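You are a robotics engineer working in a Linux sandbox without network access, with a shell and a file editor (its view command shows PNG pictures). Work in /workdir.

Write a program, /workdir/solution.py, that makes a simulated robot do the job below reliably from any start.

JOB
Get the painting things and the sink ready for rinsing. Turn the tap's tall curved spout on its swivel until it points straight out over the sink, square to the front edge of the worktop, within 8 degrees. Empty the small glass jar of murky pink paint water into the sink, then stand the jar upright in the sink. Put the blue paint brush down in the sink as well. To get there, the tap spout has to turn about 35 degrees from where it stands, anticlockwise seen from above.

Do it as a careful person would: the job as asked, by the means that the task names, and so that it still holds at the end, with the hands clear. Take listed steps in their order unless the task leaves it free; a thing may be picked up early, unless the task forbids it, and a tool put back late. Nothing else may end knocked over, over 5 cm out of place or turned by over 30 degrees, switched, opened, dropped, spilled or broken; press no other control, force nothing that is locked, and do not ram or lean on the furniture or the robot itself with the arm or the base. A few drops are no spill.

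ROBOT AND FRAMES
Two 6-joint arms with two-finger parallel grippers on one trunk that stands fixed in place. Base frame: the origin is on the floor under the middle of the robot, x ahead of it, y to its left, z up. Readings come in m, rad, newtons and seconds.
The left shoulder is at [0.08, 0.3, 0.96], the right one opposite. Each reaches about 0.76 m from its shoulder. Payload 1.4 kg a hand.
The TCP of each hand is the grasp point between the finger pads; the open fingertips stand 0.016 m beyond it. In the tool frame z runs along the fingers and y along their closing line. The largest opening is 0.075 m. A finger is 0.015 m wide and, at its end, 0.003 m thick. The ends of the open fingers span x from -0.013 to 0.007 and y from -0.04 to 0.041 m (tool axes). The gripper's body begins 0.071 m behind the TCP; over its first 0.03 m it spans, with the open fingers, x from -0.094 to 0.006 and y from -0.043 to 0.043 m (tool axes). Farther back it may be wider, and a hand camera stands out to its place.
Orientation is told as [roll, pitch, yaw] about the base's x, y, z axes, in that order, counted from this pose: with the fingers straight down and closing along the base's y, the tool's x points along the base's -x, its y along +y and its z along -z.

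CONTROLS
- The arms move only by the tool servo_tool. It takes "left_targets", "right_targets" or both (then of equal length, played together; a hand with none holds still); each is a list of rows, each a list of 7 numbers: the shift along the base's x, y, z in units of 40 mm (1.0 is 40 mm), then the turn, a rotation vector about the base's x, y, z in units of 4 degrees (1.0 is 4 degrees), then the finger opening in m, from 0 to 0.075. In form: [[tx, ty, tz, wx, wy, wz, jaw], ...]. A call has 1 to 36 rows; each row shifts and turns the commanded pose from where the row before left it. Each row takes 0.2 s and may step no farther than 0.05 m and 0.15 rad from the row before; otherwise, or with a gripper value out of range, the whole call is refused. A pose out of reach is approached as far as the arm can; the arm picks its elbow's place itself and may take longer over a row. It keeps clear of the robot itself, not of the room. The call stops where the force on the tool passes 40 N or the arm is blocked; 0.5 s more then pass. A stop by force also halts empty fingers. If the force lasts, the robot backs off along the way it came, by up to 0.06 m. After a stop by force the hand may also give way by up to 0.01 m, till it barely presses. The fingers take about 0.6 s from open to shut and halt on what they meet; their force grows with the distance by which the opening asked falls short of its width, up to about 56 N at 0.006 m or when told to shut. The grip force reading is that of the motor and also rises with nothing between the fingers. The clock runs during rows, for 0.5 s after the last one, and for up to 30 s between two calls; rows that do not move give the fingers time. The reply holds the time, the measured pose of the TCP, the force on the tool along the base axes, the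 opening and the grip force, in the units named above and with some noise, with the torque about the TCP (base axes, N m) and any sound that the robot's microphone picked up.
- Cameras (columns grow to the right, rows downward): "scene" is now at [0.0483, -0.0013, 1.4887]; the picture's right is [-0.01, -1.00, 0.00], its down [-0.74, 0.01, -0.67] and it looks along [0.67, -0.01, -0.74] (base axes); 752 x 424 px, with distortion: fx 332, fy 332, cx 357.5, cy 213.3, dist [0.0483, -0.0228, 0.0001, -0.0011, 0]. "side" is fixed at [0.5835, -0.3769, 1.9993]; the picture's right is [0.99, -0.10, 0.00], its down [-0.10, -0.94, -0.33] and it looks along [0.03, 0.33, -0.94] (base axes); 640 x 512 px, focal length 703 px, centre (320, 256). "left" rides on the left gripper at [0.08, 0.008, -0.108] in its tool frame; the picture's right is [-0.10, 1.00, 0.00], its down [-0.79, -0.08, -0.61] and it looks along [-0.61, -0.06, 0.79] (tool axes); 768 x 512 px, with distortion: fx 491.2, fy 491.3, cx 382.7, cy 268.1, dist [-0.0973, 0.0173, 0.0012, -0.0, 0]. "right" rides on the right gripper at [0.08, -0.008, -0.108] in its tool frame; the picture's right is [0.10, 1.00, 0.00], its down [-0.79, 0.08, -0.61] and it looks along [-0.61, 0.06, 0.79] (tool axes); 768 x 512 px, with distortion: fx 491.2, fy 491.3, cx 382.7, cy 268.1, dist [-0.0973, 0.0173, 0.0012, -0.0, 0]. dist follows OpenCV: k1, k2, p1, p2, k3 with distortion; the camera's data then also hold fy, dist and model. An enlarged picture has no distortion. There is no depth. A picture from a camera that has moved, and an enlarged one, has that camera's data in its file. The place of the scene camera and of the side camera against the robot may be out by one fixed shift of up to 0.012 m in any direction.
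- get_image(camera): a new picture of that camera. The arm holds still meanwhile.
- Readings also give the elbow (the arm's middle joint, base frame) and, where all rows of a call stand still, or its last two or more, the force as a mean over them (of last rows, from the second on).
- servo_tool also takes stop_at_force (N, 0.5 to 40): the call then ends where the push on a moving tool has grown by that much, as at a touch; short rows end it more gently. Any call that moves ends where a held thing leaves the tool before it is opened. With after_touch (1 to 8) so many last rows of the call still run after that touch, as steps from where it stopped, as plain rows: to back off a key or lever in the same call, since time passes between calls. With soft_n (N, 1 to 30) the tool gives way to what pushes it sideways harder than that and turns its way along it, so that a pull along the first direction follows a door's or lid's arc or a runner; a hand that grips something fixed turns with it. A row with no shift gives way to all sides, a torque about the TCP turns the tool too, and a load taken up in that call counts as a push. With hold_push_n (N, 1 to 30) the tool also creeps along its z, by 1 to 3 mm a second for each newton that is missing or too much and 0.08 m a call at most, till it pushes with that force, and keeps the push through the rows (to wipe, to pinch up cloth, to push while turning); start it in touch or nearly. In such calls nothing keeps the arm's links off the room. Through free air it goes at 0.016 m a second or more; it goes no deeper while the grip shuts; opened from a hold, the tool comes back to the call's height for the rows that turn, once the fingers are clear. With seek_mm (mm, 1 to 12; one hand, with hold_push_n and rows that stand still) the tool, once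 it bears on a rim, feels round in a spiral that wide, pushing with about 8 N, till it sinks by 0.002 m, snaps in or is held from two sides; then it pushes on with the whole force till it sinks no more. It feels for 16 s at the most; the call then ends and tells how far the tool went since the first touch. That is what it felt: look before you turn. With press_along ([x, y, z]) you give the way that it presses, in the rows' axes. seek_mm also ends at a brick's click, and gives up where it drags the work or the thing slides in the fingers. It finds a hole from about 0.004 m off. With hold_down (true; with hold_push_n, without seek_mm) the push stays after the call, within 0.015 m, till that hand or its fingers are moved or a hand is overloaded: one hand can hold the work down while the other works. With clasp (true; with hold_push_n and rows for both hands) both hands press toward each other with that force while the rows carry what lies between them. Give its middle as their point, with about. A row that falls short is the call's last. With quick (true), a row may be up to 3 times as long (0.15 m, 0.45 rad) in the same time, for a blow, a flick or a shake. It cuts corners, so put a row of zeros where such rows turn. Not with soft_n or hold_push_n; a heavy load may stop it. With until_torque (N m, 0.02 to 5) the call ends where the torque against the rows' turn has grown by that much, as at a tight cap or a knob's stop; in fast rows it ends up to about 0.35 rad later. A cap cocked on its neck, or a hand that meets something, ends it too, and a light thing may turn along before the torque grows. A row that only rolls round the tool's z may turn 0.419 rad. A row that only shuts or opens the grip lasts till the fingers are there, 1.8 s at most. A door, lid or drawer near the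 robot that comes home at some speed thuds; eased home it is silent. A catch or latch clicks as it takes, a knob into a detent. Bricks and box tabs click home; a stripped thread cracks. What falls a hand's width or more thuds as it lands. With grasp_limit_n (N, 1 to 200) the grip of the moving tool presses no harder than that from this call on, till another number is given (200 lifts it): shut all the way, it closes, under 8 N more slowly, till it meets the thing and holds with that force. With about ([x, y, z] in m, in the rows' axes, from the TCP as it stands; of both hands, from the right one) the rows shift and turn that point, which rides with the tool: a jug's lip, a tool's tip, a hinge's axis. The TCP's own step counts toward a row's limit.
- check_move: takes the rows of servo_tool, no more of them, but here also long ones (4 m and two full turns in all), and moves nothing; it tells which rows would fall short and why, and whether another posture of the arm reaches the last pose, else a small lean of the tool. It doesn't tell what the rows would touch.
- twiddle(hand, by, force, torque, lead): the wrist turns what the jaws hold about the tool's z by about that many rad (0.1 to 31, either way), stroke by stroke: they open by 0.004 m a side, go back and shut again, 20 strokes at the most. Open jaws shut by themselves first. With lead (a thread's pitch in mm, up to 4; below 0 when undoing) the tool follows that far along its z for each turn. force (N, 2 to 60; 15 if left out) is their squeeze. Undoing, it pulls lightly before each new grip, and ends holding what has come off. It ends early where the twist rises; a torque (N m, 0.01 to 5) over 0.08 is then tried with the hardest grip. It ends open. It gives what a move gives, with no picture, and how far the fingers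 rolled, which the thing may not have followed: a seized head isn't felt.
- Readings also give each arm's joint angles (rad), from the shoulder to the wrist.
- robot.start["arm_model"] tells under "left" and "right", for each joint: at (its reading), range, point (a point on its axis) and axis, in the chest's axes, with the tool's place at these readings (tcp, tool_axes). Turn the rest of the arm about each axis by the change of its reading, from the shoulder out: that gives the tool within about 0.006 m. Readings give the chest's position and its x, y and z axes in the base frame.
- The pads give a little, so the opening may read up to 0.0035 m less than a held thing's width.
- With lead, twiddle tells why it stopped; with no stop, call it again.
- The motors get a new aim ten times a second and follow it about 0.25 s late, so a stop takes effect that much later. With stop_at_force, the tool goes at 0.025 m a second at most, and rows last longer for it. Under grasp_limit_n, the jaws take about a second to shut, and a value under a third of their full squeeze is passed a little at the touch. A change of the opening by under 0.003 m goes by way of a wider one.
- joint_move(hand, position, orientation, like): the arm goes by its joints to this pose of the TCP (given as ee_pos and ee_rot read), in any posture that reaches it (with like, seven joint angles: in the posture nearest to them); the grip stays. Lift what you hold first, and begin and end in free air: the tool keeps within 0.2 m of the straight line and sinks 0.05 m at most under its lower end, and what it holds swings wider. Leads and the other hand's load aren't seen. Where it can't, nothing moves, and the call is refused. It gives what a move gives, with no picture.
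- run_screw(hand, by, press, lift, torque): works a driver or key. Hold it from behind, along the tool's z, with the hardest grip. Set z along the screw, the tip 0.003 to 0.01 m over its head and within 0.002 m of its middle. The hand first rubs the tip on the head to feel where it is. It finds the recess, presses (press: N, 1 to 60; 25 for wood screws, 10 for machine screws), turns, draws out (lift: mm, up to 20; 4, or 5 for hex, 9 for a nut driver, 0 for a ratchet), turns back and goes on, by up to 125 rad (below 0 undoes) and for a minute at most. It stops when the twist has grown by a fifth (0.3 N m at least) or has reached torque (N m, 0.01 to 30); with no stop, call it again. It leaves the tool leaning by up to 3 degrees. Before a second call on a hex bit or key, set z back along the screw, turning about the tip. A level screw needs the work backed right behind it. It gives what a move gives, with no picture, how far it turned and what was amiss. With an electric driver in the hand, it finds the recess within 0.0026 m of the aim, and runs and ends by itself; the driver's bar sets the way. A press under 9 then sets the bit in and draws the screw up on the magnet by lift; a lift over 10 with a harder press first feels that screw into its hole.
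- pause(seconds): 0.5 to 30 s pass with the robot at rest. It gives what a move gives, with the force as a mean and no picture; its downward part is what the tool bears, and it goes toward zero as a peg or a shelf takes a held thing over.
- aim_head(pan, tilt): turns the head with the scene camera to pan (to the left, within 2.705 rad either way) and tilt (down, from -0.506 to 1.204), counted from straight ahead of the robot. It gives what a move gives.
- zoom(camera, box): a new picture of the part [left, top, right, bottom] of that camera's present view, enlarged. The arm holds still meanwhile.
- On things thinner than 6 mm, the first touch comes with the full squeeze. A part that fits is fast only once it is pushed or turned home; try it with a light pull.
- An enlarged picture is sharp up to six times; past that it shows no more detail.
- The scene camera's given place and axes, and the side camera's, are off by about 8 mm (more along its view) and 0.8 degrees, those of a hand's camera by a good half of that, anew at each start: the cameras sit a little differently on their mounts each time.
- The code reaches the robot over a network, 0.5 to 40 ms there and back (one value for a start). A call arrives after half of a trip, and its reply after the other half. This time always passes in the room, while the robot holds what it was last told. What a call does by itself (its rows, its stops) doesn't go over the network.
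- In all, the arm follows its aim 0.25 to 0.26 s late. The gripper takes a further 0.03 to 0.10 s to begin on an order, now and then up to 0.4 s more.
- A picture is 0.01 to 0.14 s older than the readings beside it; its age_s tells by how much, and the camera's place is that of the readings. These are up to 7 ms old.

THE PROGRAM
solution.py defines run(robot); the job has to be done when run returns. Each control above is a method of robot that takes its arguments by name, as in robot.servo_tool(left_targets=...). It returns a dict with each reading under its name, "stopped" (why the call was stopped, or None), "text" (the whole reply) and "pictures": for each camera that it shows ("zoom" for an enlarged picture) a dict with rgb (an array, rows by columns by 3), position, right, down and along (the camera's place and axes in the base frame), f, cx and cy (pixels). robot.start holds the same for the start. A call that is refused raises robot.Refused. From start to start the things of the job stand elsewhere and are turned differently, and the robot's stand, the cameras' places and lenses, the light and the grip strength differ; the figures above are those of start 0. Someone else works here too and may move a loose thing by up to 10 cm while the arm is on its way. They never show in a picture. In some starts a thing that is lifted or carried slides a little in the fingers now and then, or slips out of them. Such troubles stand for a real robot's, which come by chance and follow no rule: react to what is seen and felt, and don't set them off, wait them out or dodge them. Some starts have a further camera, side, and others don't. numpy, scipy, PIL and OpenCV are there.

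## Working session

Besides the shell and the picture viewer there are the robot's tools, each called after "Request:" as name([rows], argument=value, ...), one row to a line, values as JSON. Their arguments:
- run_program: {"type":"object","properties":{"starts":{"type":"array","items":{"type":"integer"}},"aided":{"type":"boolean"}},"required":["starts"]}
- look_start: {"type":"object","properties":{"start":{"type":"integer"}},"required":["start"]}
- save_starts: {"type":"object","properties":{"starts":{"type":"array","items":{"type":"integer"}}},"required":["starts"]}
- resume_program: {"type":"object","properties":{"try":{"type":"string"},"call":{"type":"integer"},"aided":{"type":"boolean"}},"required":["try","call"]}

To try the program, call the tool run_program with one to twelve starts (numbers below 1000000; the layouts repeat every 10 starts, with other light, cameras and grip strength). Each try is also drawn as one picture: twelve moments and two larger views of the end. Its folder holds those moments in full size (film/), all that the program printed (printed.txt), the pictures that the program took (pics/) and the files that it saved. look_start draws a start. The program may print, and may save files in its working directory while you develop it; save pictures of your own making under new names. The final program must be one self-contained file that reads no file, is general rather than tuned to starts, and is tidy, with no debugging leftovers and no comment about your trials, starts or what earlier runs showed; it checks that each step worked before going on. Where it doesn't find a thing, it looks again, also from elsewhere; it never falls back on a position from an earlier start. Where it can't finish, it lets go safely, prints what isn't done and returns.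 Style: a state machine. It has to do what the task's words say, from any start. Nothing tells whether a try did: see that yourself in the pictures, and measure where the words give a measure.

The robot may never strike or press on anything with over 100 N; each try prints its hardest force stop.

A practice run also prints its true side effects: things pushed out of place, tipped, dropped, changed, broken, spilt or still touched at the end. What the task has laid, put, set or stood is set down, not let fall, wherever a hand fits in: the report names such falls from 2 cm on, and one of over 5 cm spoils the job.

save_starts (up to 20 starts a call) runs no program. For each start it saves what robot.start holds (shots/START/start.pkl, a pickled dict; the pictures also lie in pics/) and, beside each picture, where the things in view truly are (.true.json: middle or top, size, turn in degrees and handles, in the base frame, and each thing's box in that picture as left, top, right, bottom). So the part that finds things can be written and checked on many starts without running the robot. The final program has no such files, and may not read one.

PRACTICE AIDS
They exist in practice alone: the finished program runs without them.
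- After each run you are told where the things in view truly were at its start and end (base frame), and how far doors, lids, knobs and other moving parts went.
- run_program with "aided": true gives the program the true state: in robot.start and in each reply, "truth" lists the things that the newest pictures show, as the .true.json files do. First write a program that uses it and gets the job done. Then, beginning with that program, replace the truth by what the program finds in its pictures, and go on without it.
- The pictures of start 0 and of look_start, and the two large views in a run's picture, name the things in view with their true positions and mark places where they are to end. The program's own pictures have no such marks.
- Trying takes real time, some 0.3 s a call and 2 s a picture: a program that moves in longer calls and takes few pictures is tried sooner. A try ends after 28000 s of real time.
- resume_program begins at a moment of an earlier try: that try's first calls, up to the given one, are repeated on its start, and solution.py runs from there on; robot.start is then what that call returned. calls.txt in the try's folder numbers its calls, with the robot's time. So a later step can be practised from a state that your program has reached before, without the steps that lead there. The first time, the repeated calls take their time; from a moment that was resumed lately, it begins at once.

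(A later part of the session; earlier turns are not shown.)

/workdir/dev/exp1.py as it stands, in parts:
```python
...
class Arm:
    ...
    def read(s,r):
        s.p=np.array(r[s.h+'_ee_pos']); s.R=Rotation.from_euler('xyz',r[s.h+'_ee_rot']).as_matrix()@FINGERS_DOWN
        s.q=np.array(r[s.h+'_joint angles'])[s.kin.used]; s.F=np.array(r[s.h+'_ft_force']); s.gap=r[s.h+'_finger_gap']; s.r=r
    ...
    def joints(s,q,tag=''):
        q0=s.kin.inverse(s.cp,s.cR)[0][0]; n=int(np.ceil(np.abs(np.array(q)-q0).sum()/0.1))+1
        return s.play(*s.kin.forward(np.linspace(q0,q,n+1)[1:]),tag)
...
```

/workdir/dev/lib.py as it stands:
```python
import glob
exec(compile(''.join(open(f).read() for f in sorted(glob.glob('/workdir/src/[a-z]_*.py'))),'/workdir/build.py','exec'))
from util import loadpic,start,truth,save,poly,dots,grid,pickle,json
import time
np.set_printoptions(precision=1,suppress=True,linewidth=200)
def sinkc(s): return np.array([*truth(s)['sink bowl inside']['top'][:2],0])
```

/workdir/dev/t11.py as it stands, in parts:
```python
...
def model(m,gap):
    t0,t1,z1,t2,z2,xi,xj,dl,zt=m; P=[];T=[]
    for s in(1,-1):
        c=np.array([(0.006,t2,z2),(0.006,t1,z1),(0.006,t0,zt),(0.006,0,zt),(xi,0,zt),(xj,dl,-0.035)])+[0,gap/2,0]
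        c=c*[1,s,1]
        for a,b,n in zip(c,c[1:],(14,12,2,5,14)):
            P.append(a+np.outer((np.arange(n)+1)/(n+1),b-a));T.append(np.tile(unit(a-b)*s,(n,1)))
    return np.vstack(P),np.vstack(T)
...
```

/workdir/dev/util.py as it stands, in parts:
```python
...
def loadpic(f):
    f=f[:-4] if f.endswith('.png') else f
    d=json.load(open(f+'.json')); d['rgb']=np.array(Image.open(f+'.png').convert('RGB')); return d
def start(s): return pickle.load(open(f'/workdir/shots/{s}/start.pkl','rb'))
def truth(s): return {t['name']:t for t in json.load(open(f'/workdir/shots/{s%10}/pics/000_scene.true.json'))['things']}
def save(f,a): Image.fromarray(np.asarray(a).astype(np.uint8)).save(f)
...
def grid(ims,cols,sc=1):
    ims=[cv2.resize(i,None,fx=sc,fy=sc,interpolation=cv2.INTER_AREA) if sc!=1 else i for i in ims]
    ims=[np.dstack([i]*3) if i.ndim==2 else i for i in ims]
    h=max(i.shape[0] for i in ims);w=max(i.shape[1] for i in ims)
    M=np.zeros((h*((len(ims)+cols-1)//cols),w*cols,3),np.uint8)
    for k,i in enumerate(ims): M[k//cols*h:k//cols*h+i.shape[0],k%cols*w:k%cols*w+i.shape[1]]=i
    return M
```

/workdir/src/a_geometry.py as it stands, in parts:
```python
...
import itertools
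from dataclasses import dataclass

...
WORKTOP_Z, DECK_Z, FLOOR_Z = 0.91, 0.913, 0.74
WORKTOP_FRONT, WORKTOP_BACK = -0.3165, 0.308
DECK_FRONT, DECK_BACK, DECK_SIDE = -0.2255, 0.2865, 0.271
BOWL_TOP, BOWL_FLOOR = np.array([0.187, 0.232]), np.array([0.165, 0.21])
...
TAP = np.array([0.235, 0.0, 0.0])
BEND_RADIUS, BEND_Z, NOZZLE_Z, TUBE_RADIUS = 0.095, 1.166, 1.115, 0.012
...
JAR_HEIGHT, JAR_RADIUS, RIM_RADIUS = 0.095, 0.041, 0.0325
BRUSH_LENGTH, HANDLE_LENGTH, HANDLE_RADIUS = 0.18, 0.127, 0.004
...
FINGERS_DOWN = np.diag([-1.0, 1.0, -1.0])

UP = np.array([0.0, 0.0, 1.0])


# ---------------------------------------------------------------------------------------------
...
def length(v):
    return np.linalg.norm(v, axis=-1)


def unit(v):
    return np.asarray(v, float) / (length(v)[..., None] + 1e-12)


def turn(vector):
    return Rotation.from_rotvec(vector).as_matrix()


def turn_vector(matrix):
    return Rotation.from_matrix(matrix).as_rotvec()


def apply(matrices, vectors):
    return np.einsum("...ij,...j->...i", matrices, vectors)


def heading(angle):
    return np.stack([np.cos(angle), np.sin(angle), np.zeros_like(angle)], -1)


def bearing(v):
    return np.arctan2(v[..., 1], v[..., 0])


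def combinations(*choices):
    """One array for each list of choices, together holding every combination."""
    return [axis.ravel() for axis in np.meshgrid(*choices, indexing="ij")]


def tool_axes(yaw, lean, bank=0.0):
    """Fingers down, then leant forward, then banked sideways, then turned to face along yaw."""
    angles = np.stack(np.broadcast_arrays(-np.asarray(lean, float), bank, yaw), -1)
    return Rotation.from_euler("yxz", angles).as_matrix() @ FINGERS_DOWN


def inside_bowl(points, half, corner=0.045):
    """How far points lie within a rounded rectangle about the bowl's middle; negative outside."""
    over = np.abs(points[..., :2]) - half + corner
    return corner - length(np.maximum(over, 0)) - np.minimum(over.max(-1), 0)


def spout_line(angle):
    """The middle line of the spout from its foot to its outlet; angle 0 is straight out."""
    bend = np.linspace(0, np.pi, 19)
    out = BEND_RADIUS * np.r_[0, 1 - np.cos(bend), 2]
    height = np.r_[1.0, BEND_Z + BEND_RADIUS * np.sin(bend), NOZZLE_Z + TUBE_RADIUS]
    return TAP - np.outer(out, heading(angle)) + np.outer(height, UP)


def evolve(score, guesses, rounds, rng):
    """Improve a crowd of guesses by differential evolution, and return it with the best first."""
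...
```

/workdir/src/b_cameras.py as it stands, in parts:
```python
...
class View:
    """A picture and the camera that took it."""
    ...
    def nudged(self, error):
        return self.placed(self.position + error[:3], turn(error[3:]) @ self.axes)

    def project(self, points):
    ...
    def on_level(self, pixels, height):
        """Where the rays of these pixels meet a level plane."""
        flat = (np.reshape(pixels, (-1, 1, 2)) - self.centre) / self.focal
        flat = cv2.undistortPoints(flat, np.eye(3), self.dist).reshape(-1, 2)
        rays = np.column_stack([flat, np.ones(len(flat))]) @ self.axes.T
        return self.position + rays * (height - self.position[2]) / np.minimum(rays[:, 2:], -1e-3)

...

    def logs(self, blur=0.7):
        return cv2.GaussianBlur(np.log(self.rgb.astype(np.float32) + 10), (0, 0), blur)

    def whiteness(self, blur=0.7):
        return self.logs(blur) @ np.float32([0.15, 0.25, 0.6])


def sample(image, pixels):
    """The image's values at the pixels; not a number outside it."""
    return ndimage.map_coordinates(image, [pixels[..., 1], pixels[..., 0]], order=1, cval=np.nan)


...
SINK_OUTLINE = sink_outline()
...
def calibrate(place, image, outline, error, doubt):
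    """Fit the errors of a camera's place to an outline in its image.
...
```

View /workdir/v/a.png

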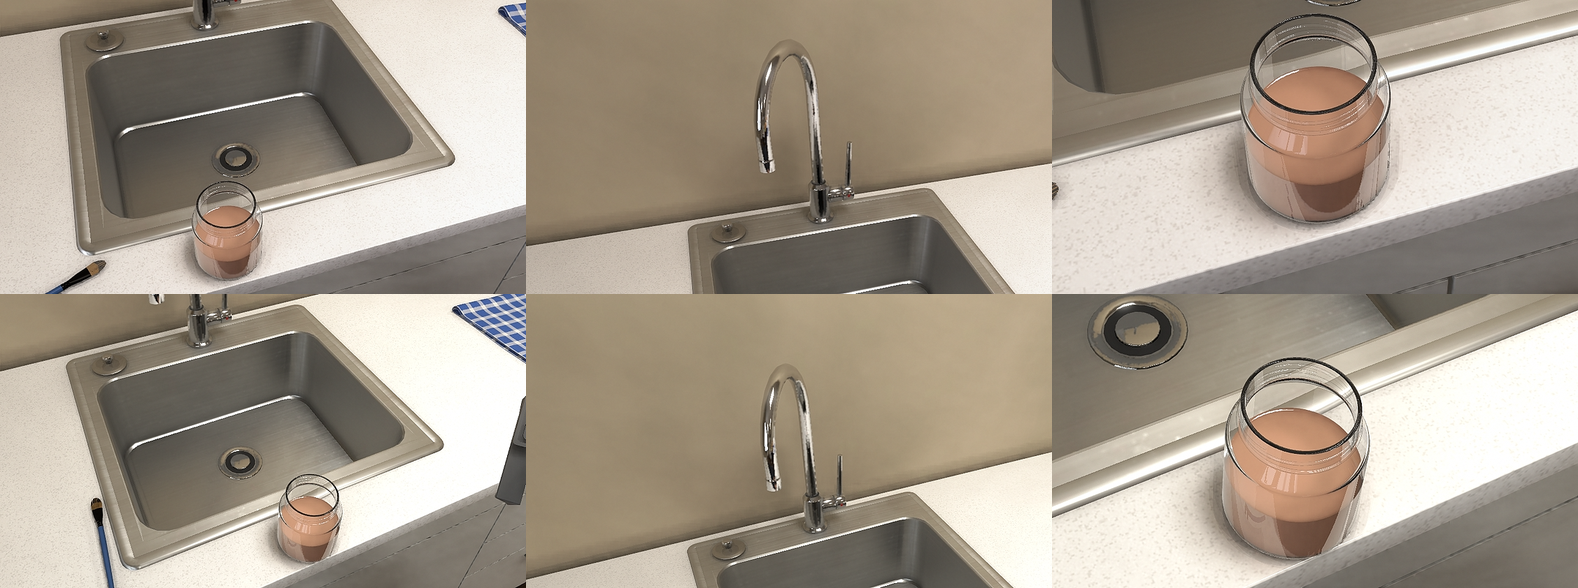

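```bash
cd /workdir; export OMP_NUM_THREADS=1 OPENBLAS_NUM_THREADS=1
python - <<'E'
f='src/b_cameras.py'; s=open(f).read()
s=s.replace('''    def logs(self, blur=0.7):''','''    def shows(self, points, margin=10):
        pixels = self.project(points)
        ahead = (points - self.position) @ self.axes[:, 2] > 0.02
        return ahead & ((pixels > margin) & (pixels < np.array(self.rgb.shape[1::-1]) - margin)).all(-1)

    def covered(self, balls):
        """The pixels that some balls, rows of x, y, z and radius, hide."""
        mask = np.zeros(self.rgb.shape[:2], np.uint8)
        for ball in balls[self.shows(balls[:, :3], -200)]:
            skin = self.project(ball[:3] + ball[3] * ALL_WAYS)
            cv2.fillConvexPoly(mask, cv2.convexHull(np.int32(skin * 8)), 1, shift=3)
        return mask > 0

    def logs(self, blur=0.7):''')
open(f,'w').write(s)
f='src/a_geometry.py'; s=open(f).read()
s=s.replace('''UP = np.array([0.0, 0.0, 1.0])
''','''UP = np.array([0.0, 0.0, 1.0])
ALL_WAYS = Rotation.create_group("I").apply([0.8, 0.48, 0.36])
''')
s=s.replace('''def spout_line(angle):
    """The middle line of the spout from its foot to its outlet; angle 0 is straight out."""
    bend = np.linspace(0, np.pi, 19)
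    out = BEND_RADIUS * np.r_[0, 1 - np.cos(bend), 2]
    height = np.r_[1.0, BEND_Z + BEND_RADIUS * np.sin(bend), NOZZLE_Z + TUBE_RADIUS]
    return TAP - np.outer(out, heading(angle)) + np.outer(height, UP)
''','''def balls_at(points, radius):
    return np.column_stack([points, np.broadcast_to(radius, len(points))])


def spout_line(angle):
    """The middle line of the spout from its foot to its outlet; angle 0 is straight out."""
    bend = np.linspace(0, np.pi, 19)
    out = BEND_RADIUS * np.r_[0, 1 - np.cos(bend), 2]
    height = np.r_[1.0, BEND_Z + BEND_RADIUS * np.sin(bend), NOZZLE_Z + TUBE_RADIUS]
    return TAP - np.outer(out, heading(angle)) + np.outer(height, UP)
''')
open(f,'w').write(s)
E
cat > src/c_finding.py <<'E'
# ---------------------------------------------------------------------------------------------
# Finding the things
# ---------------------------------------------------------------------------------------------

@dataclass
class Jar:
    rim: np.ndarray
    axis: np.ndarray

    @property
    def in_sink(self):
        return self.rim[2] < WORKTOP_Z

    @property
    def upright(self):
        return self.axis[2] > 0.9

    def balls(self):
        return balls_at(self.rim - np.outer([0.034, 0.07], self.axis), 0.047)


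@dataclass
class Brush:
    middle: np.ndarray
    direction: float

    @property
    def in_sink(self):
        return self.middle[2] < (WORKTOP_Z + FLOOR_Z) / 2

    def balls(self):
        along = np.linspace(-BRUSH_LENGTH / 2, BRUSH_LENGTH / 2, 16)
        return balls_at(self.middle + np.outer(along, heading(self.direction)), 0.012)


def blobs(mask, least):
    """The pixels of each patch of a mask that has at least so many, the largest first."""
    _, labels, stats, _ = cv2.connectedComponentsWithStats(mask.astype(np.uint8))
    sizes = stats[1:, cv2.CC_STAT_AREA]
    return [np.argwhere(labels == k + 1)[:, ::-1] for k in np.argsort(-sizes) if sizes[k] >= least]


def tint(view, channel, against):
    """How much one colour outweighs another, counted from the picture's bright parts."""
    logs = view.logs(1.0)
    excess, darkest = logs[..., channel] - logs[..., against], logs.min(-1)
    return excess - np.median(excess[darkest >= np.percentile(darkest, 85)])


def busyness(view, blur=1.0):
    return np.hypot(*np.gradient(view.logs(blur).mean(-1)))


def on_worktop(points, margin=0.0):
    x, y = points[..., 0], points[..., 1]
    return (x > WORKTOP_FRONT + margin) & (x < WORKTOP_BACK - margin) & (np.abs(y) < 0.95)


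def resting_level(view, pixel, height):
    """The level of the surface under what a pixel shows at some height over it, or None."""
    if inside_bowl(view.on_level(pixel, DECK_Z + height)[0], BOWL_TOP) > 0:
        return FLOOR_Z
    point = view.on_level(pixel, WORKTOP_Z + height)[0]
    if not on_worktop(point):
        return None
    return DECK_Z if point[0] > DECK_FRONT and abs(point[1]) < DECK_SIDE else WORKTOP_Z


def find_spout(view):
    """The spout's angle, from its glinting shape before the plain wall; None if it does not show."""
    width = 2 * TUBE_RADIUS * view.scale(TAP + [-BEND_RADIUS, 0, BEND_Z])
    grey = cv2.GaussianBlur(view.rgb[..., 1], (0, 0), 1.0)
    wall = cv2.medianBlur(grey, 2 * int(3 * width) + 1)
    odd = np.abs(np.log((grey + 10.0) / (wall + 10.0))) + 4 * busyness(view)
    votes = np.tanh((odd - 0.15) / 0.08)

    def shape(angle):
        line = np.int32(8 * view.project(spout_line(angle)))
        return cv2.polylines(np.zeros_like(grey), [line], False, 1, int(round(width)), shift=3) > 0

    best = max(np.radians(np.arange(-75, 75, 0.5)), key=lambda angle: votes[shape(angle)].sum())
    return best if votes[shape(best)].mean() > 0.5 else None


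def find_water(view):
    """About where the rim is of a jar with pink water in it, or None."""
    pink = ndimage.binary_opening(tint(view, 0, 1) > 0.2, iterations=2)
    for pixels in blobs(pink, 40):
        level = resting_level(view, pixels.mean(0), 0.028)
        if level is not None:
            water = view.on_level(pixels.mean(0), level + 0.028)[0]
            if 0.035 < np.sqrt(len(pixels)) / view.scale(water) < 0.12:
                return np.r_[water[:2], level + JAR_HEIGHT]
    return None


def rim_scorer(view, near, blur):
    """A function that tells how well the jar's dark rim shows at given middles and axes."""
    scale = view.scale(near)
    image, width = view.logs(max(blur * scale, 0.6))[..., 0], max((0.0015 + 2 * blur) * scale, 2)
    circle = RIM_RADIUS * heading(np.linspace(0, 2 * np.pi, 40, endpoint=False))

    def score(rims, turns=np.eye(3)):
        pixels = view.project(rims[:, None] + circle @ np.swapaxes(turns, -1, -2))
        across = width * unit(np.roll(pixels, 1, 1) - np.roll(pixels, -1, 1))[..., ::-1] * [1, -1]
        dip = np.minimum(sample(image, pixels + across), sample(image, pixels - across)) - sample(image, pixels)
        return np.tanh(np.maximum(np.nan_to_num(dip), -0.02) / 0.15).mean(1)
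    return score


def fit_rim(view, guess, spread):
    """The upright jar whose rim lies within spread of the guess, or None."""
    rng = np.random.default_rng(0)
    rims = guess + spread * rng.uniform(-1, 1, (3000, 3))
    for blur, rounds, keep in ((0.001, 0, 150), (0.0007, 8, 100), (0.0003, 12, 1)):
        score = rim_scorer(view, guess, blur)
        rims = evolve(score, rims, rounds, rng)[:keep]
    return Jar(rims[0], UP) if score(rims)[0] > RIM_CLEAR else None


def find_brush(view):
    """The brush, known by its thin blue handle with the black ferrule at one end, or None."""
    blue, light = tint(view, 2, 0), view.logs()[..., 2]
    for pixels in blobs(blue > 0.3, 20):
        level = resting_level(view, pixels.mean(0), HANDLE_RADIUS)
        if level is None:
            continue
        points = view.on_level(pixels, level + HANDLE_RADIUS)
        centre = points.mean(0)
        ways = np.linalg.svd(points - centre, full_matrices=False)[2]
        along, across, _ = ways @ (points - centre).T
        if abs(np.ptp(along) - HANDLE_LENGTH) > 0.03 or across.std() > 0.006:
            continue
        ends = [(centre + along.max() * ways[0], ways[0]), (centre + along.min() * ways[0], -ways[0])]
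        beyond = [np.median(sample(light, view.project(end + np.outer([0.008, 0.012, 0.016, 0.02], way))))
                  for end, way in ends]
        around = centre + 0.07 * ALL_WAYS * [1, 1, 0]
        if abs(beyond[0] - beyond[1]) > 0.2 and np.mean(sample(blue, view.project(around)) > 0.3) < 0.2:
            end, way = ends[int(np.argmin(beyond))]
            middle = end - (HANDLE_LENGTH - BRUSH_LENGTH / 2) * way
            return Brush(np.r_[middle[:2], level], bearing(way))
    return None


def find_clutter(view, known):
    """Posts (x, y, top, radius) round whatever stands on the worktop besides the known balls."""
    height, width = view.rgb.shape[:2]
    ground = view.on_level(np.mgrid[:height, :width][::-1].reshape(2, -1).T, WORKTOP_Z).reshape(height, width, 3)
    deck = (ground[..., 0] > DECK_FRONT - 0.025) & (np.abs(ground[..., 1]) < DECK_SIDE + 0.025)
    hidden = ndimage.binary_dilation(view.covered(known), iterations=12)
    edges = (busyness(view, 1.3) > 0.025) & on_worktop(ground, 0.03) & ~deck & ~hidden
    x, y = combinations(np.arange(WORKTOP_FRONT, WORKTOP_BACK, 0.01), np.arange(-1, 1, 0.01))
    columns = np.column_stack([x, y, 0 * x + WORKTOP_Z])[:, None] + np.outer(np.arange(0, 0.25, 0.02), UP)
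    posts = []
    for pixels in blobs(ndimage.binary_dilation(edges, iterations=4), 400):
        shape = cv2.fillConvexPoly(np.zeros((height, width)), cv2.convexHull(np.int32(pixels)), 1)
        tall = 0.02 * np.cumprod(sample(shape, view.project(columns)) > 0.5, axis=1).sum(1)
        if tall.max() > 0.05:
            middle, radius = cv2.minEnclosingCircle(np.float32(columns[tall > 0.05, 0, :2]))
            posts.append((*middle, WORKTOP_Z + tall.max(), radius))
    return posts


E
sed -i 's/^JAR_HEIGHT, JAR_RADIUS, RIM_RADIUS = .*/&\nRIM_CLEAR = 0.45/' src/a_geometry.py
cat > dev/t18.py <<'E'
from lib import *
import glob,re
HEAD_DOUBT=np.diag([0.06,0.2,0.012,0.03,0.03,0.04])**2
files=[(int(re.search(r'start(\d+)',f)[1]),f) for f in sorted(glob.glob('../runs/00[35]*/pics/01[01]_scene.png'))]+[(s,f'../shots/{s}/pics/000_scene.png') for s in range(20)]
ims=[];G={}
for s,f in files:
    t0=time.time(); v=View(loadpic(f)); e,C,sh=calibrate(v.nudged,v.whiteness(),SINK_OUTLINE,np.r_[-0.65,0,0,0,0,0],HEAD_DOUBT); w=v.nudged(e); G[f]=e
    T=truth(s); c=sinkc(s); jn=[k for k in T if 'jar' in k][0]; bn=[k for k in T if 'brush' in k][0]
    pos=lambda t:np.array(t.get('middle',t.get('top')))-c
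    j=find_water(w); b=find_brush(w); J=fit_rim(w,j,np.array([.02,.02,0])) if j is not None else None
    print(s,f'share {sh:.2f}',(e[:3]+c)*1e3,np.degrees(e[3:]),'water',None if j is None else (j-pos(T[jn]))[:2]*1e3,'rim',J and (J.rim-pos(T[jn]))[:2]*1e3,'brush',b and ((b.middle-pos(T[bn]))*1e3,round(np.degrees(b.direction))),round(time.time()-t0,1))
    if 'runs' in f:
        print('    clutter',np.array(find_clutter(w,np.vstack([J.balls(),b.balls()])))*100)
    if 'runs/003' in f:
        k=int(f[-13:-10]); z=View(loadpic(f[:-13]+f'{k+2:03d}_zoom')).nudged(e); a=find_spout(z); print('    spout',a and np.degrees(a))
        z=View(loadpic(f[:-13]+f'{k+3:03d}_zoom')).nudged(e); J=fit_rim(z,j,np.array([.02,.02,0])); print('    zoom rim',(J.rim-pos(T[jn]))*1e3,rim_scorer(z,j,0.0003)(J.rim[None])*100)
pickle.dump(G,open('G.pkl','wb'))
E
cd dev; python t18.py
```

```text
Traceback (most recent call last):
  File "/workdir/dev/t18.py", line 11, in <module>
    print(s,f'share {sh:.2f}',(e[:3]+c)*1e3,np.degrees(e[3:]),'water',None if j is None else (j-pos(T[jn]))[:2]*1e3,'rim',J and (J.rim-pos(T[jn]))[:2]*1e3,'brush',b and ((b.middle-pos(T[bn]))*1e3,round(np.degrees(b.direction))),round(time.time()-t0,1))
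                                                                                                ~~~^^^^^^^
  File "/workdir/dev/t18.py", line 9, in <lambda>
    pos=lambda t:np.array(t.get('middle',t.get('top')))-c
                 ~~~~~~~~~~~~~~~~~~~~~~~~~~~~~~~~~~~~~~^~
TypeError: unsupported operand type(s) for -: 'NoneType' and 'float'
```

```bash
cd /workdir/dev; python -c "
from util import *
for k,t in truth(0).items(): print(t)"
```

```text
{'name': 'tap spout', 'centre': [0.848, -0.155, 1.182], 'handles': [[0.756, -0.091, 1.146]], 'moves': 'turns', 'axis': [0.0, 0.0, 1.0], 'pivot': [0.912, -0.2, 1.002], 'now': -35.0, 'shut_open': [0.0, 60.0], 'box': [390, -10, 444, 98]}
{'name': 'rinse jar', 'centre': [0.409, -0.11, 0.958], 'size': [0.082, 0.082, 0.096], 'yaw': 170.0, 'tilt': 0, 'foot_top_z': [0.91, 1.005], 'box': [390, 222, 438, 283]}
{'name': 'sink bowl', 'centre': [0.679, -0.2, 0.752], 'size': [0.468, 0.381, 0.316], 'yaw': -90.0, 'tilt': 0, 'foot_top_z': [0.594, 0.91], 'box': [342, 132, 532, 233]}
{'name': 'sink bowl inside', 'top': [0.677, -0.2, 0.74], 'size': [0.436, 0.346], 'yaw': -90.0}
{'name': 'blue wash brush', 'centre': [0.404, 0.121, 0.914], 'size': [0.18, 0.015, 0.008], 'yaw': -69.0, 'tilt': 0, 'foot_top_z': [0.91, 0.918], 'box': [247, 252, 338, 284]}
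{'name': 'mug', 'centre': [0.6, 0.391, 0.957], 'size': [0.116, 0.078, 0.095], 'yaw': -60.0, 'tilt': 0, 'foot_top_z': [0.91, 1.005], 'handles': [[0.627, 0.345, 0.965]], 'box': [140, 158, 207, 200]}
{'name': 'cupboard door', 'centre': [0.411, 0.528, 0.515], 'handles': [[0.364, 0.274, 0.756]], 'moves': 'turns', 'axis': [0.0, 0.0, -1.0], 'pivot': [0.402, 0.828, 0.514], 'now': 0.0, 'shut_open': [0.0, 94.0], 'box': [10, 295, 293, 386]}
```

```bash
cd /workdir/dev; export OMP_NUM_THREADS=1 OPENBLAS_NUM_THREADS=1; sed -i "s/t.get('middle',t.get('top'))/t['centre']/" t18.py; python t18.py
```

```text
0 share 0.95 [ -3.1  -0.8 -11.1] [0.1 0.8 0.4] water [-1.1 -0.6] rim [ 0.4 -0.7] brush (array([-1.3,  2.6, -4. ]), -69) 0.5
    clutter [[-12.8 -68.  115.   26.1]
 [  3.8  68.5 117.   20.4]]
    spout -35.0
    zoom rim [-0.9 -1.1 47. ] [100.]
1 share 0.92 [ -6.8 -11.4  -0.3] [-0.2 -0.7  0.5] water [-3.  -1.6] rim [ 0.2 -1.2] brush (array([-1.5,  0.5, -4. ]), -3) 0.4
    clutter [[-14.3 -58.6 117.   30.7]
 [  0.9  68.  117.   17.6]
 [ 18.9  78.  101.    4.9]]
    spout -35.0
    zoom rim [-1.1 -1.3 47. ] [100.]
4 share 0.96 [ 2.7 -4.   4.4] [ 0.3 -0.1  0.2] water [-1.3  2.9] rim [0.7 1.1] brush (array([-2.8,  0.8, -4. ]), 19) 0.4
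    clutter [[ -6.8 -66.  113.   19.6]
 [ -0.7  78.5 109.   16.7]]
    spout -35.0
    zoom rim [-0.6 -0.1 47. ] [96.5]
0 share 0.95 [ -3.1   1.  -11.7] [-0.1  0.8  0.3] water [-1.4 -1. ] rim [ 0.5 -0.7] brush (array([-1.4,  2.8, -4. ]), -69) 0.5
    clutter [[ -9.7 -63.5 111.   22.8]
 [  4.3  74.  117.   24.8]]
12 share 0.95 [-2.5 -5.1  1. ] [-0.2 -0.1 -0.4] water [-4.3 -2.3] rim [-0.5 -1.2] brush None 0.5Traceback (most recent call last):
  File "/workdir/dev/t18.py", line 13, in <module>
    print('    clutter',np.array(find_clutter(w,np.vstack([J.balls(),b.balls()])))*100)
                                                                     ^^^^^^^
AttributeError: 'NoneType' object has no attribute 'balls'
```

```bash
cd /workdir/dev; export OMP_NUM_THREADS=1 OPENBLAS_NUM_THREADS=1; sed -i "s/\[J.balls(),b.balls()\]/[t.balls() for t in (J,b) if t]/" t18.py; python t18.py | tail -32 | cut -c1-170
cat > t19.py <<'E'
from lib import *
G=pickle.load(open('G.pkl','rb')); import re
ims=[]
for f,e in list(G.items())[3:15]:
    s=int(re.search(r'(?:start|shots/)(\d+)',f)[1]); w=View(loadpic(f)).nudged(e); c=np.array(truth(s)['blue wash brush']['centre'])-sinkc(s)
    u,v=w.project(c).astype(int); t=tint(w,2,0)
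    sl=np.s_[max(v-40,0):v+40,max(u-60,0):u+60]
    m=np.dstack([np.clip(t*255,0,255)]*3); m[...,0]=(t>0.3)*255
    ims+=[cv2.resize(a[sl].astype(np.uint8),None,fx=2.2,fy=2.2,interpolation=0) for a in (w.rgb,m)]
save('../v/a.png',grid(ims,6))
E
python t19.py
```

```text
    clutter [[-10.1 -62.5 111.   24.3]
 [  3.3  80.  117.   21.1]
 [-14.1  37.5 101.    8.8]]
15 share 0.96 [  6.6  -7.3 -10.4] [ 0.5 -0.  -0.5] water [-1.3 -1.1] rim [ 0.2 -0.2] brush (array([ 5.3,  1.3, -4. ]), 179) 0.4
    clutter [[ -9.6 -66.  111.   22.4]
 [  4.3  75.5 117.   23.9]]
4 share 0.96 [ 2.2 -3.7  3.9] [ 0.3 -0.2  0.2] water [-1.8  3. ] rim [0.1 0.8] brush (array([-0.9,  1.1, -4. ]), 18) 0.4
    clutter [[ -6.8 -66.  113.   19.6]]
7 share 0.96 [2.7 2.3 3.9] [-0.4 -0.3  0.2] water [-5.1 -2.1] rim [ 0.2 -0.5] brush (array([-1.5,  3.2, -4. ]), -74) 0.4
    clutter [[ -6.5 -66.  113.   19.9]
 [  4.3  57.  117.   25.5]
 [-29.2 -77.  101.    5. ]]
0 share 0.84 [ -3.7  -0.2 -10.6] [-0.1  0.8  0.4] water [-1.7 -2.4] rim [ 0.7 -1.6] brush (array([-1.1,  2.5, -4. ]), -69) 0.4
1 share 0.81 [ -6.4 -11.   -0. ] [-0.1 -0.8  0.5] water [-4.1 -2.4] rim [-0.5 -0.7] brush (array([-3.1,  0.9, -4. ]), -3) 0.4
2 share 0.87 [-19.9   2.7   3.9] [-0.   0.1 -0.1] water [-2.9 -2.6] rim [-0.  -0.6] brush (array([-2. ,  5.6, -4. ]), -79) 0.4
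3 share 0.82 [ 20.2 -14.7  -8.4] [ 0.7 -0.1  0. ] water [ 0.7 -3.5] rim [ 0.9 -0.4] brush (array([-0.8, -1. , -4. ]), 57) 0.4
4 share 0.89 [ 5.1 -3.5  3.7] [ 0.3 -0.   0.1] water [-0.8  2.3] rim [0.7 1.3] brush None 0.4
5 share 0.86 [ 13.1  -0.2 -20.2] [-0.1  0.3 -0.2] water [-2.3 -0. ] rim [ 0.8 -0.9] brush (array([ 5.6,  1.5, -4. ]), 179) 0.4
6 share 0.77 [12.1 -8.3  3.1] [-0.   1.   0.5] water [-0.7 -5.8] rim [ 1.3 -2.9] brush None 0.4
7 share 0.90 [3.8 1.8 4.3] [-0.4 -0.2  0.3] water [-4.6 -2.3] rim [-0.4  0.4] brush (array([-2.7,  6.6, -4. ]), -74) 0.4
8 share 0.85 [-3.7  6.2 -0.7] [ 0.3 -0.7 -0.3] water [-1.5 -3.4] rim [ 0.8 -0.9] brush (array([-0.2,  3.9, -4. ]), -90) 0.4
9 share 0.69 [51.6 -7.1  3.7] [ 0.1  1.7 -0.2] water [23.2 -5.4] rim [29.9  0.1] brush (array([24.2,  6.8, -1. ]), -90) 0.4
10 share 0.85 [ 0.3 11.2 -1. ] [-0.1  0.3  0.5] water [-1.9 -3.6] rim [ 0.9 -0.5] brush (array([-2.1,  6.7, -4. ]), -69) 0.4
11 share 0.77 [ 0.7 -0.4 -1.6] [ 0.   0.2 -0.4] water [-5.1 -1.4] rim [ 0.  -1.6] brush None 0.4
12 share 0.88 [-2.6 -5.1  1. ] [-0.2 -0.1 -0.4] water [-4.  -2.3] rim [ 0.2 -1.1] brush None 0.4
13 share 0.84 [-6.1 -5.4 -7.8] [ 0.1  0.7 -0. ] water [-2.  -2.4] rim [ 0.5 -0.5] brush None 0.4
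14 share 0.88 [ -2.7  -2.2 -15.2] [-0.6  0.6 -0.2] water [-2.6  3.4] rim [0.8 0.9] brush None 0.4
15 share 0.90 [  8.7  -7.3 -10.4] [ 0.5  0.1 -0.5] water [-1.7 -2.1] rim [ 0.3 -0.8] brush None 0.4
16 share 0.79 [-12.5  -4.2   3.9] [ 0.1  0.8 -0.5] water [-6.  -5.7] rim [ 1.1 -2.8] brush None 0.4
17 share 0.87 [2.6 0.2 1.7] [ 0.  -0.2 -0.3] water [-2.6 -1.7] rim [ 0.1 -0.1] brush (array([-1.6,  3.6, -4. ]), -74) 0.4
18 share 0.88 [-2.1 -5.9 -3.7] [-0.2  0.6  0.2] water [-3.2 -2.6] rim [ 0.4 -0.7] brush (array([-0.8,  4.5, -4. ]), -90) 0.4
19 share 0.68 [19.  12.4 -2.7] [-1.2  0.9 -0.6] water [2.4 0.8] rim [8.7 4.8] brush (array([ 8.7,  7.5, -4. ]), -91) 0.4
```

View /workdir/v/a.png

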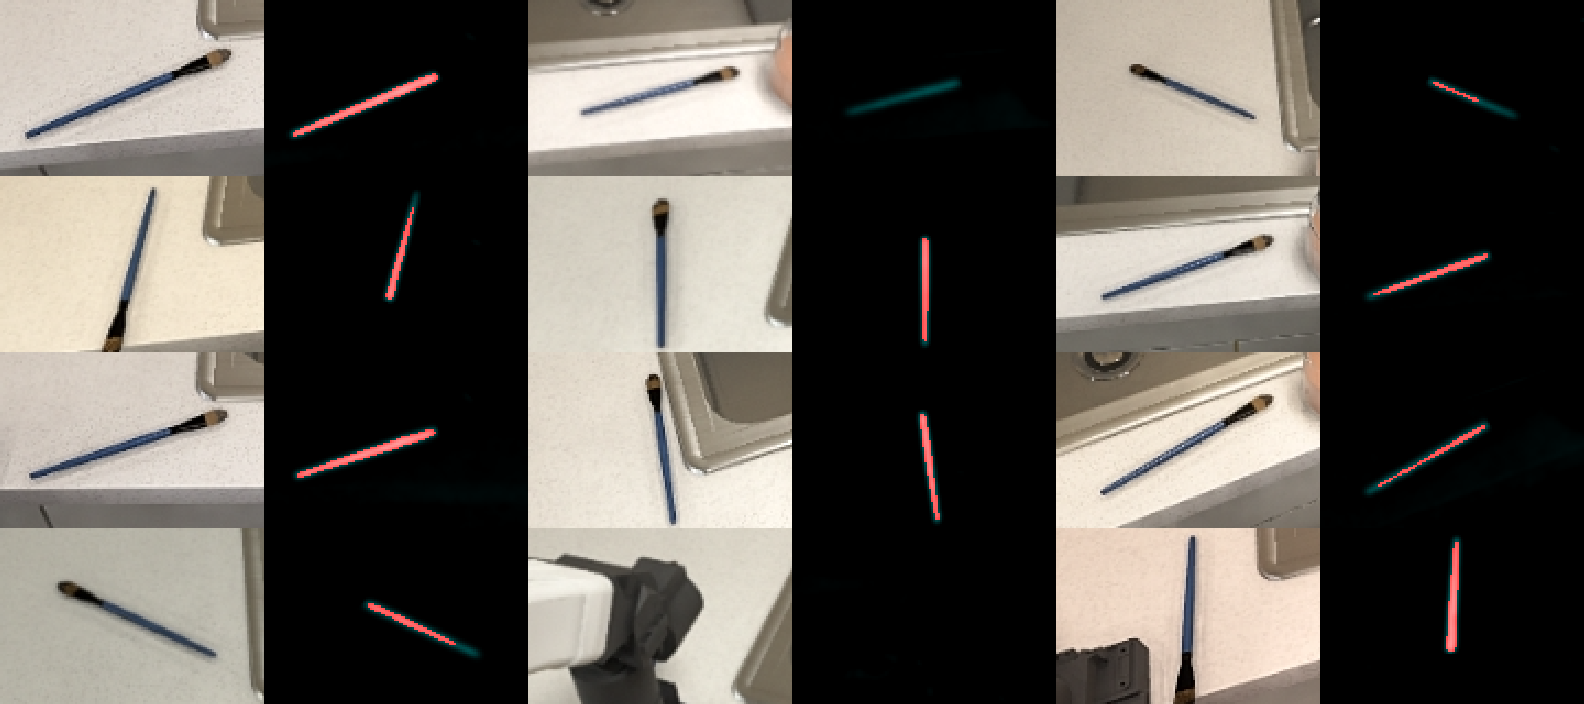

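```bash
cd /workdir; export OMP_NUM_THREADS=1 OPENBLAS_NUM_THREADS=1
python - <<'E'
f='src/c_finding.py'; s=open(f).read()
s=s.replace("for pixels in blobs(blue > 0.3, 20):","for pixels in itertools.chain.from_iterable(blobs(blue > least, 20) for least in (0.2, 0.1, 0.4)):")
s=s.replace("view.project(around)) > 0.3) < 0.2","view.project(around)) > 0.3) < 0.25")
open(f,'w').write(s)
E
cat > src/d_model.py <<'E'
# ---------------------------------------------------------------------------------------------
# Models of the arm and of the room
# ---------------------------------------------------------------------------------------------

def palm_balls(gap):
    """Balls, in tool axes, that cover the gripper and its camera up to the roots of the fingers."""
    middle = [(0.08, 0, -0.118, 0.026), (0.04, 0, -0.122, 0.012), (-0.044, 0, -0.105, 0.033)]
    half = np.array([(-0.011, gap / 2 + 0.016, -0.058, 0.018), (-0.05, gap / 2 + 0.016, -0.06, 0.018),
                     (-0.02, 0.022, -0.078, 0.022), (-0.072, 0.022, -0.078, 0.024)])
    return np.vstack([middle, half, half * [1, -1, 1, 1]])


def hand_balls(gap):
    finger = np.array([(-0.002, gap / 2 + 0.002, 0.009, 0.008), (-0.014, gap / 2 + 0.005, -0.022, 0.018)])
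    return np.vstack([palm_balls(gap), finger, finger * [1, -1, 1, 1]])


class Kinematics:
    """Forward and closed-form inverse kinematics of one arm, in the base frame, from the robot's own model."""

    LEAST_BEND = 0.15

    def __init__(self, model, chest):
        used = [i for i, axis in enumerate(model["axis"]) if np.any(axis)]
        self.at = np.array(model["at"])[used]
        self.low, self.high = np.array(model["range"])[used].T
        self.points = np.array(model["point"])[used] + chest
        self.axes = unit(np.array(model["axis"])[used])
        self.tcp = np.array(model["tcp"]) + chest
        self.tool = turn(turn_vector(np.array(model["tool_axes"]).T))
        self.base, self.shoulder, elbow, wrist, yoke, flange = self.points
        hub = flange + self.axes[5] * ((yoke - flange) @ self.axes[5])
        self.upper, self.fore, self.link = length(np.diff([self.shoulder, elbow, wrist, hub], axis=0))
        self.hub = self.tool.T @ (hub - self.tcp)
        fingers = self.tool[:, 2]
        self.signs = np.sign([self.axes[0][2], 1, 1, 1,
                              self.axes[4] @ np.cross(fingers, self.axes[1]), self.axes[5] @ fingers])
        self.zero = self.at - self.signs * self._angles(self.tcp, self.tool)
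        self.low[2] = self.zero[2] + self.LEAST_BEND
        self.link_balls = {1: balls_at(np.linspace(self.shoulder, elbow, 4)[2:], [0.04, 0.055]),
                           2: balls_at(np.linspace(elbow, wrist, 6)[1:], [0.036] * 4 + [0.046]),
                           3: balls_at([hub, hub + 1.4 * (yoke - hub)], 0.04)}

    def _angles(self, position, axes):
        hub = position + axes @ self.hub
        swing = bearing(hub - self.base)
        out, side, fingers = heading(swing), heading(swing + np.pi / 2), axes[..., 2]
        pitch = (np.arctan2((fingers * out).sum(-1), fingers[..., 2]) + np.pi / 4) % (2 * np.pi) - np.pi / 4
        yaw = np.arcsin(np.clip((fingers * side).sum(-1), -1, 1))
        roll = np.arctan2((axes[..., 0] * side).sum(-1), (axes[..., 1] * side).sum(-1))
        far = length((hub - self.base)[..., :2]) - length((self.shoulder - self.base)[:2]) - self.link * np.sin(pitch)
        high = hub[..., 2] - self.shoulder[2] - self.link * np.cos(pitch)
        cosine = (far ** 2 + high ** 2 - self.upper ** 2 - self.fore ** 2) / (2 * self.upper * self.fore)
        bend = np.arccos(np.clip(cosine, -1, 1))
        lift = np.arctan2(far, high) - np.arctan2(self.fore * np.sin(bend), self.upper + self.fore * np.cos(bend))
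        return np.stack([swing, lift, bend, pitch - lift - bend, yaw, roll], -1)

    def inverse(self, position, axes):
        return self.zero + self.signs * self._angles(position, axes)

    def slack(self, joints):
        """How far the joints are from their nearest end; a stretched elbow counts as one."""
        return np.minimum(joints - self.low, self.high - joints).min(-1)

    def _links(self, joints):
        turned, shifted = np.eye(3), np.zeros(3)
        for k, (point, axis) in enumerate(zip(self.points, self.axes)):
            step = turn((joints[..., k, None] - self.at[k]) * axis)
            turned, shifted = turned @ step, shifted + apply(turned, point - step @ point)
            yield turned, shifted

    def forward(self, joints):
        *_, (turned, shifted) = self._links(joints)
        return turned @ self.tcp + shifted, turned @ self.tool

    def balls(self, joints, hand):
        """The middles and radii of balls that cover the arm, with those of the hand given in tool axes."""
        parts = {**self.link_balls, 5: balls_at(self.tcp + hand[:, :3] @ self.tool.T, hand[:, 3])}
        middles = [parts[k][:, :3] @ np.swapaxes(turned, -1, -2) + shifted[..., None, :]
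                   for k, (turned, shifted) in enumerate(self._links(joints)) if k in parts]
        return np.concatenate(middles, -2), np.vstack(list(parts.values()))[:, 3]


@dataclass
class Room:
    """What the arms must keep clear of. A post is an upright cylinder: x, y, top and radius."""

    spout: float
    posts: list
    jar: Jar = None

    TAP_POSTS = [(TAP[0], 0, BEND_Z, TUBE_RADIUS), (TAP[0], -0.025, 1.07, 0.05)]

    def without_jar(self):
        return replace(self, jar=None)

    def distance(self, points):
        def corner(a, b):
            return np.where((a > 0) & (b > 0), np.hypot(a, b), np.maximum(a, b))

        x, y, z = np.moveaxis(points, -1, 0)
        taper = np.clip((DECK_Z - z) / (DECK_Z - FLOOR_Z), 0, 1) * (BOWL_TOP - BOWL_FLOOR)[0]
        furniture = corner(np.maximum(inside_bowl(points, BOWL_TOP) - taper, WORKTOP_FRONT - x), z - DECK_Z)
        out = (TAP - points) @ heading(self.spout) - BEND_RADIUS
        off_tube = np.where(z > BEND_Z, np.hypot(out, z - BEND_Z) - BEND_RADIUS,
                            np.hypot(out - BEND_RADIUS, np.maximum(NOZZLE_Z + TUBE_RADIUS - z, 0)))
        spout = np.hypot(off_tube, (TAP - points) @ heading(self.spout + np.pi / 2)) - TUBE_RADIUS
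        distances = [furniture, spout, z - FLOOR_Z, WORKTOP_BACK - x]
        posts = self.TAP_POSTS + self.posts + ([self.jar.post()] if self.jar else [])
        distances += [corner(np.hypot(x - a, y - b) - radius, z - top) for a, b, top, radius in posts]
        return np.min(distances, axis=0)


E
python - <<'E'
f='src/a_geometry.py'; s=open(f).read()
s=s.replace("import dataclass","import dataclass, replace")
s=s.replace('''    return Rotation.from_rotvec(vector).as_matrix()''','''    return Rotation.from_rotvec(np.reshape(vector, (-1, 3))).as_matrix().reshape(*np.shape(vector), 3)''')
s=s.replace('''    return Rotation.from_matrix(matrix).as_rotvec()''','''    return Rotation.from_matrix(np.reshape(matrix, (-1, 3, 3))).as_rotvec().reshape(np.shape(matrix)[:-1])''')
s=s.replace('''    angles = np.stack(np.broadcast_arrays(-np.asarray(lean, float), bank, yaw), -1)
    return Rotation.from_euler("yxz", angles).as_matrix() @ FINGERS_DOWN''','''    return turn(times(yaw, UP)) @ turn(times(bank, [1, 0, 0])) @ turn(times(lean, [0, -1, 0])) @ FINGERS_DOWN''')
s=s.replace('''def turn(vector):''','''def times(amounts, vectors):
    return np.asarray(amounts, float)[..., None] * vectors


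def turn(vector):''')
open(f,'w').write(s)
f='src/c_finding.py'; s=open(f).read()
s=s.replace('''self.axis), 0.047)
''','''self.axis), 0.047)

    def post(self):
        middle = self.rim - JAR_HEIGHT / 2 * self.axis
        return (*middle[:2], middle[2] + JAR_HEIGHT / 2, JAR_RADIUS if self.upright else 0.06)
''')
open(f,'w').write(s)
E
cd dev; python t18.py | grep share | sed 's/.*brush/brush/' | tr '\n' ';'; python -c "import scipy,numpy;print(scipy.__version__,numpy.__version__)"
```

```text
brush (array([-1. ,  1.9, -4. ]), -69) 0.5;brush (array([-0.7,  0.5, -4. ]), -3) 0.4;brush (array([-0. ,  2.1, -4. ]), 19) 0.4;brush (array([-1. ,  2.2, -4. ]), -69) 0.4;brush (array([-1.1,  2.6, -4. ]), -79) 0.5;brush (array([-0.9, -1. , -4. ]), 57) 0.4;brush (array([ 3.1,  1.4, -4. ]), 179) 0.4;brush (array([ 0.7,  2.4, -4. ]), 19) 0.4;brush (array([-0.8,  1.2, -4. ]), -74) 0.4;brush (array([-0.8,  1.9, -4. ]), -69) 0.5;brush (array([-0.3,  0.7, -4. ]), -3) 0.5;brush (array([-1.2,  2.7, -4. ]), -79) 0.5;brush (array([ 0.1,  0.6, -4. ]), 57) 0.5;brush None 0.5;brush (array([ 4. ,  1.8, -4. ]), 179) 0.5;brush (array([-0. ,  0.6, -4. ]), 108) 0.5;brush (array([-1.2,  1.8, -4. ]), -74) 0.5;brush (array([-0.2,  2. , -4. ]), -90) 0.5;brush (array([24.3,  4.4, -1. ]), -90) 0.5;brush (array([-1.1,  4.3, -4. ]), -69) 0.5;brush (array([-5.2,  0.8, -4. ]), -4) 0.5;brush (array([-1.3,  4.9, -4. ]), -79) 0.5;brush (array([-1.1, -1. , -4. ]), 57) 0.4;brush None 0.5;brush (array([ 3.9,  1.1, -4. ]), 179) 0.5;brush (array([-0.1,  0.1, -4. ]), 108) 0.5;brush (array([-1. ,  2.1, -4. ]), -74) 0.5;brush (array([-0.2,  2.6, -4. ]), -90) 0.5;brush (array([ 8.9,  6.3, -4. ]), -91) 0.5;1.16.1 2.3.5
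```

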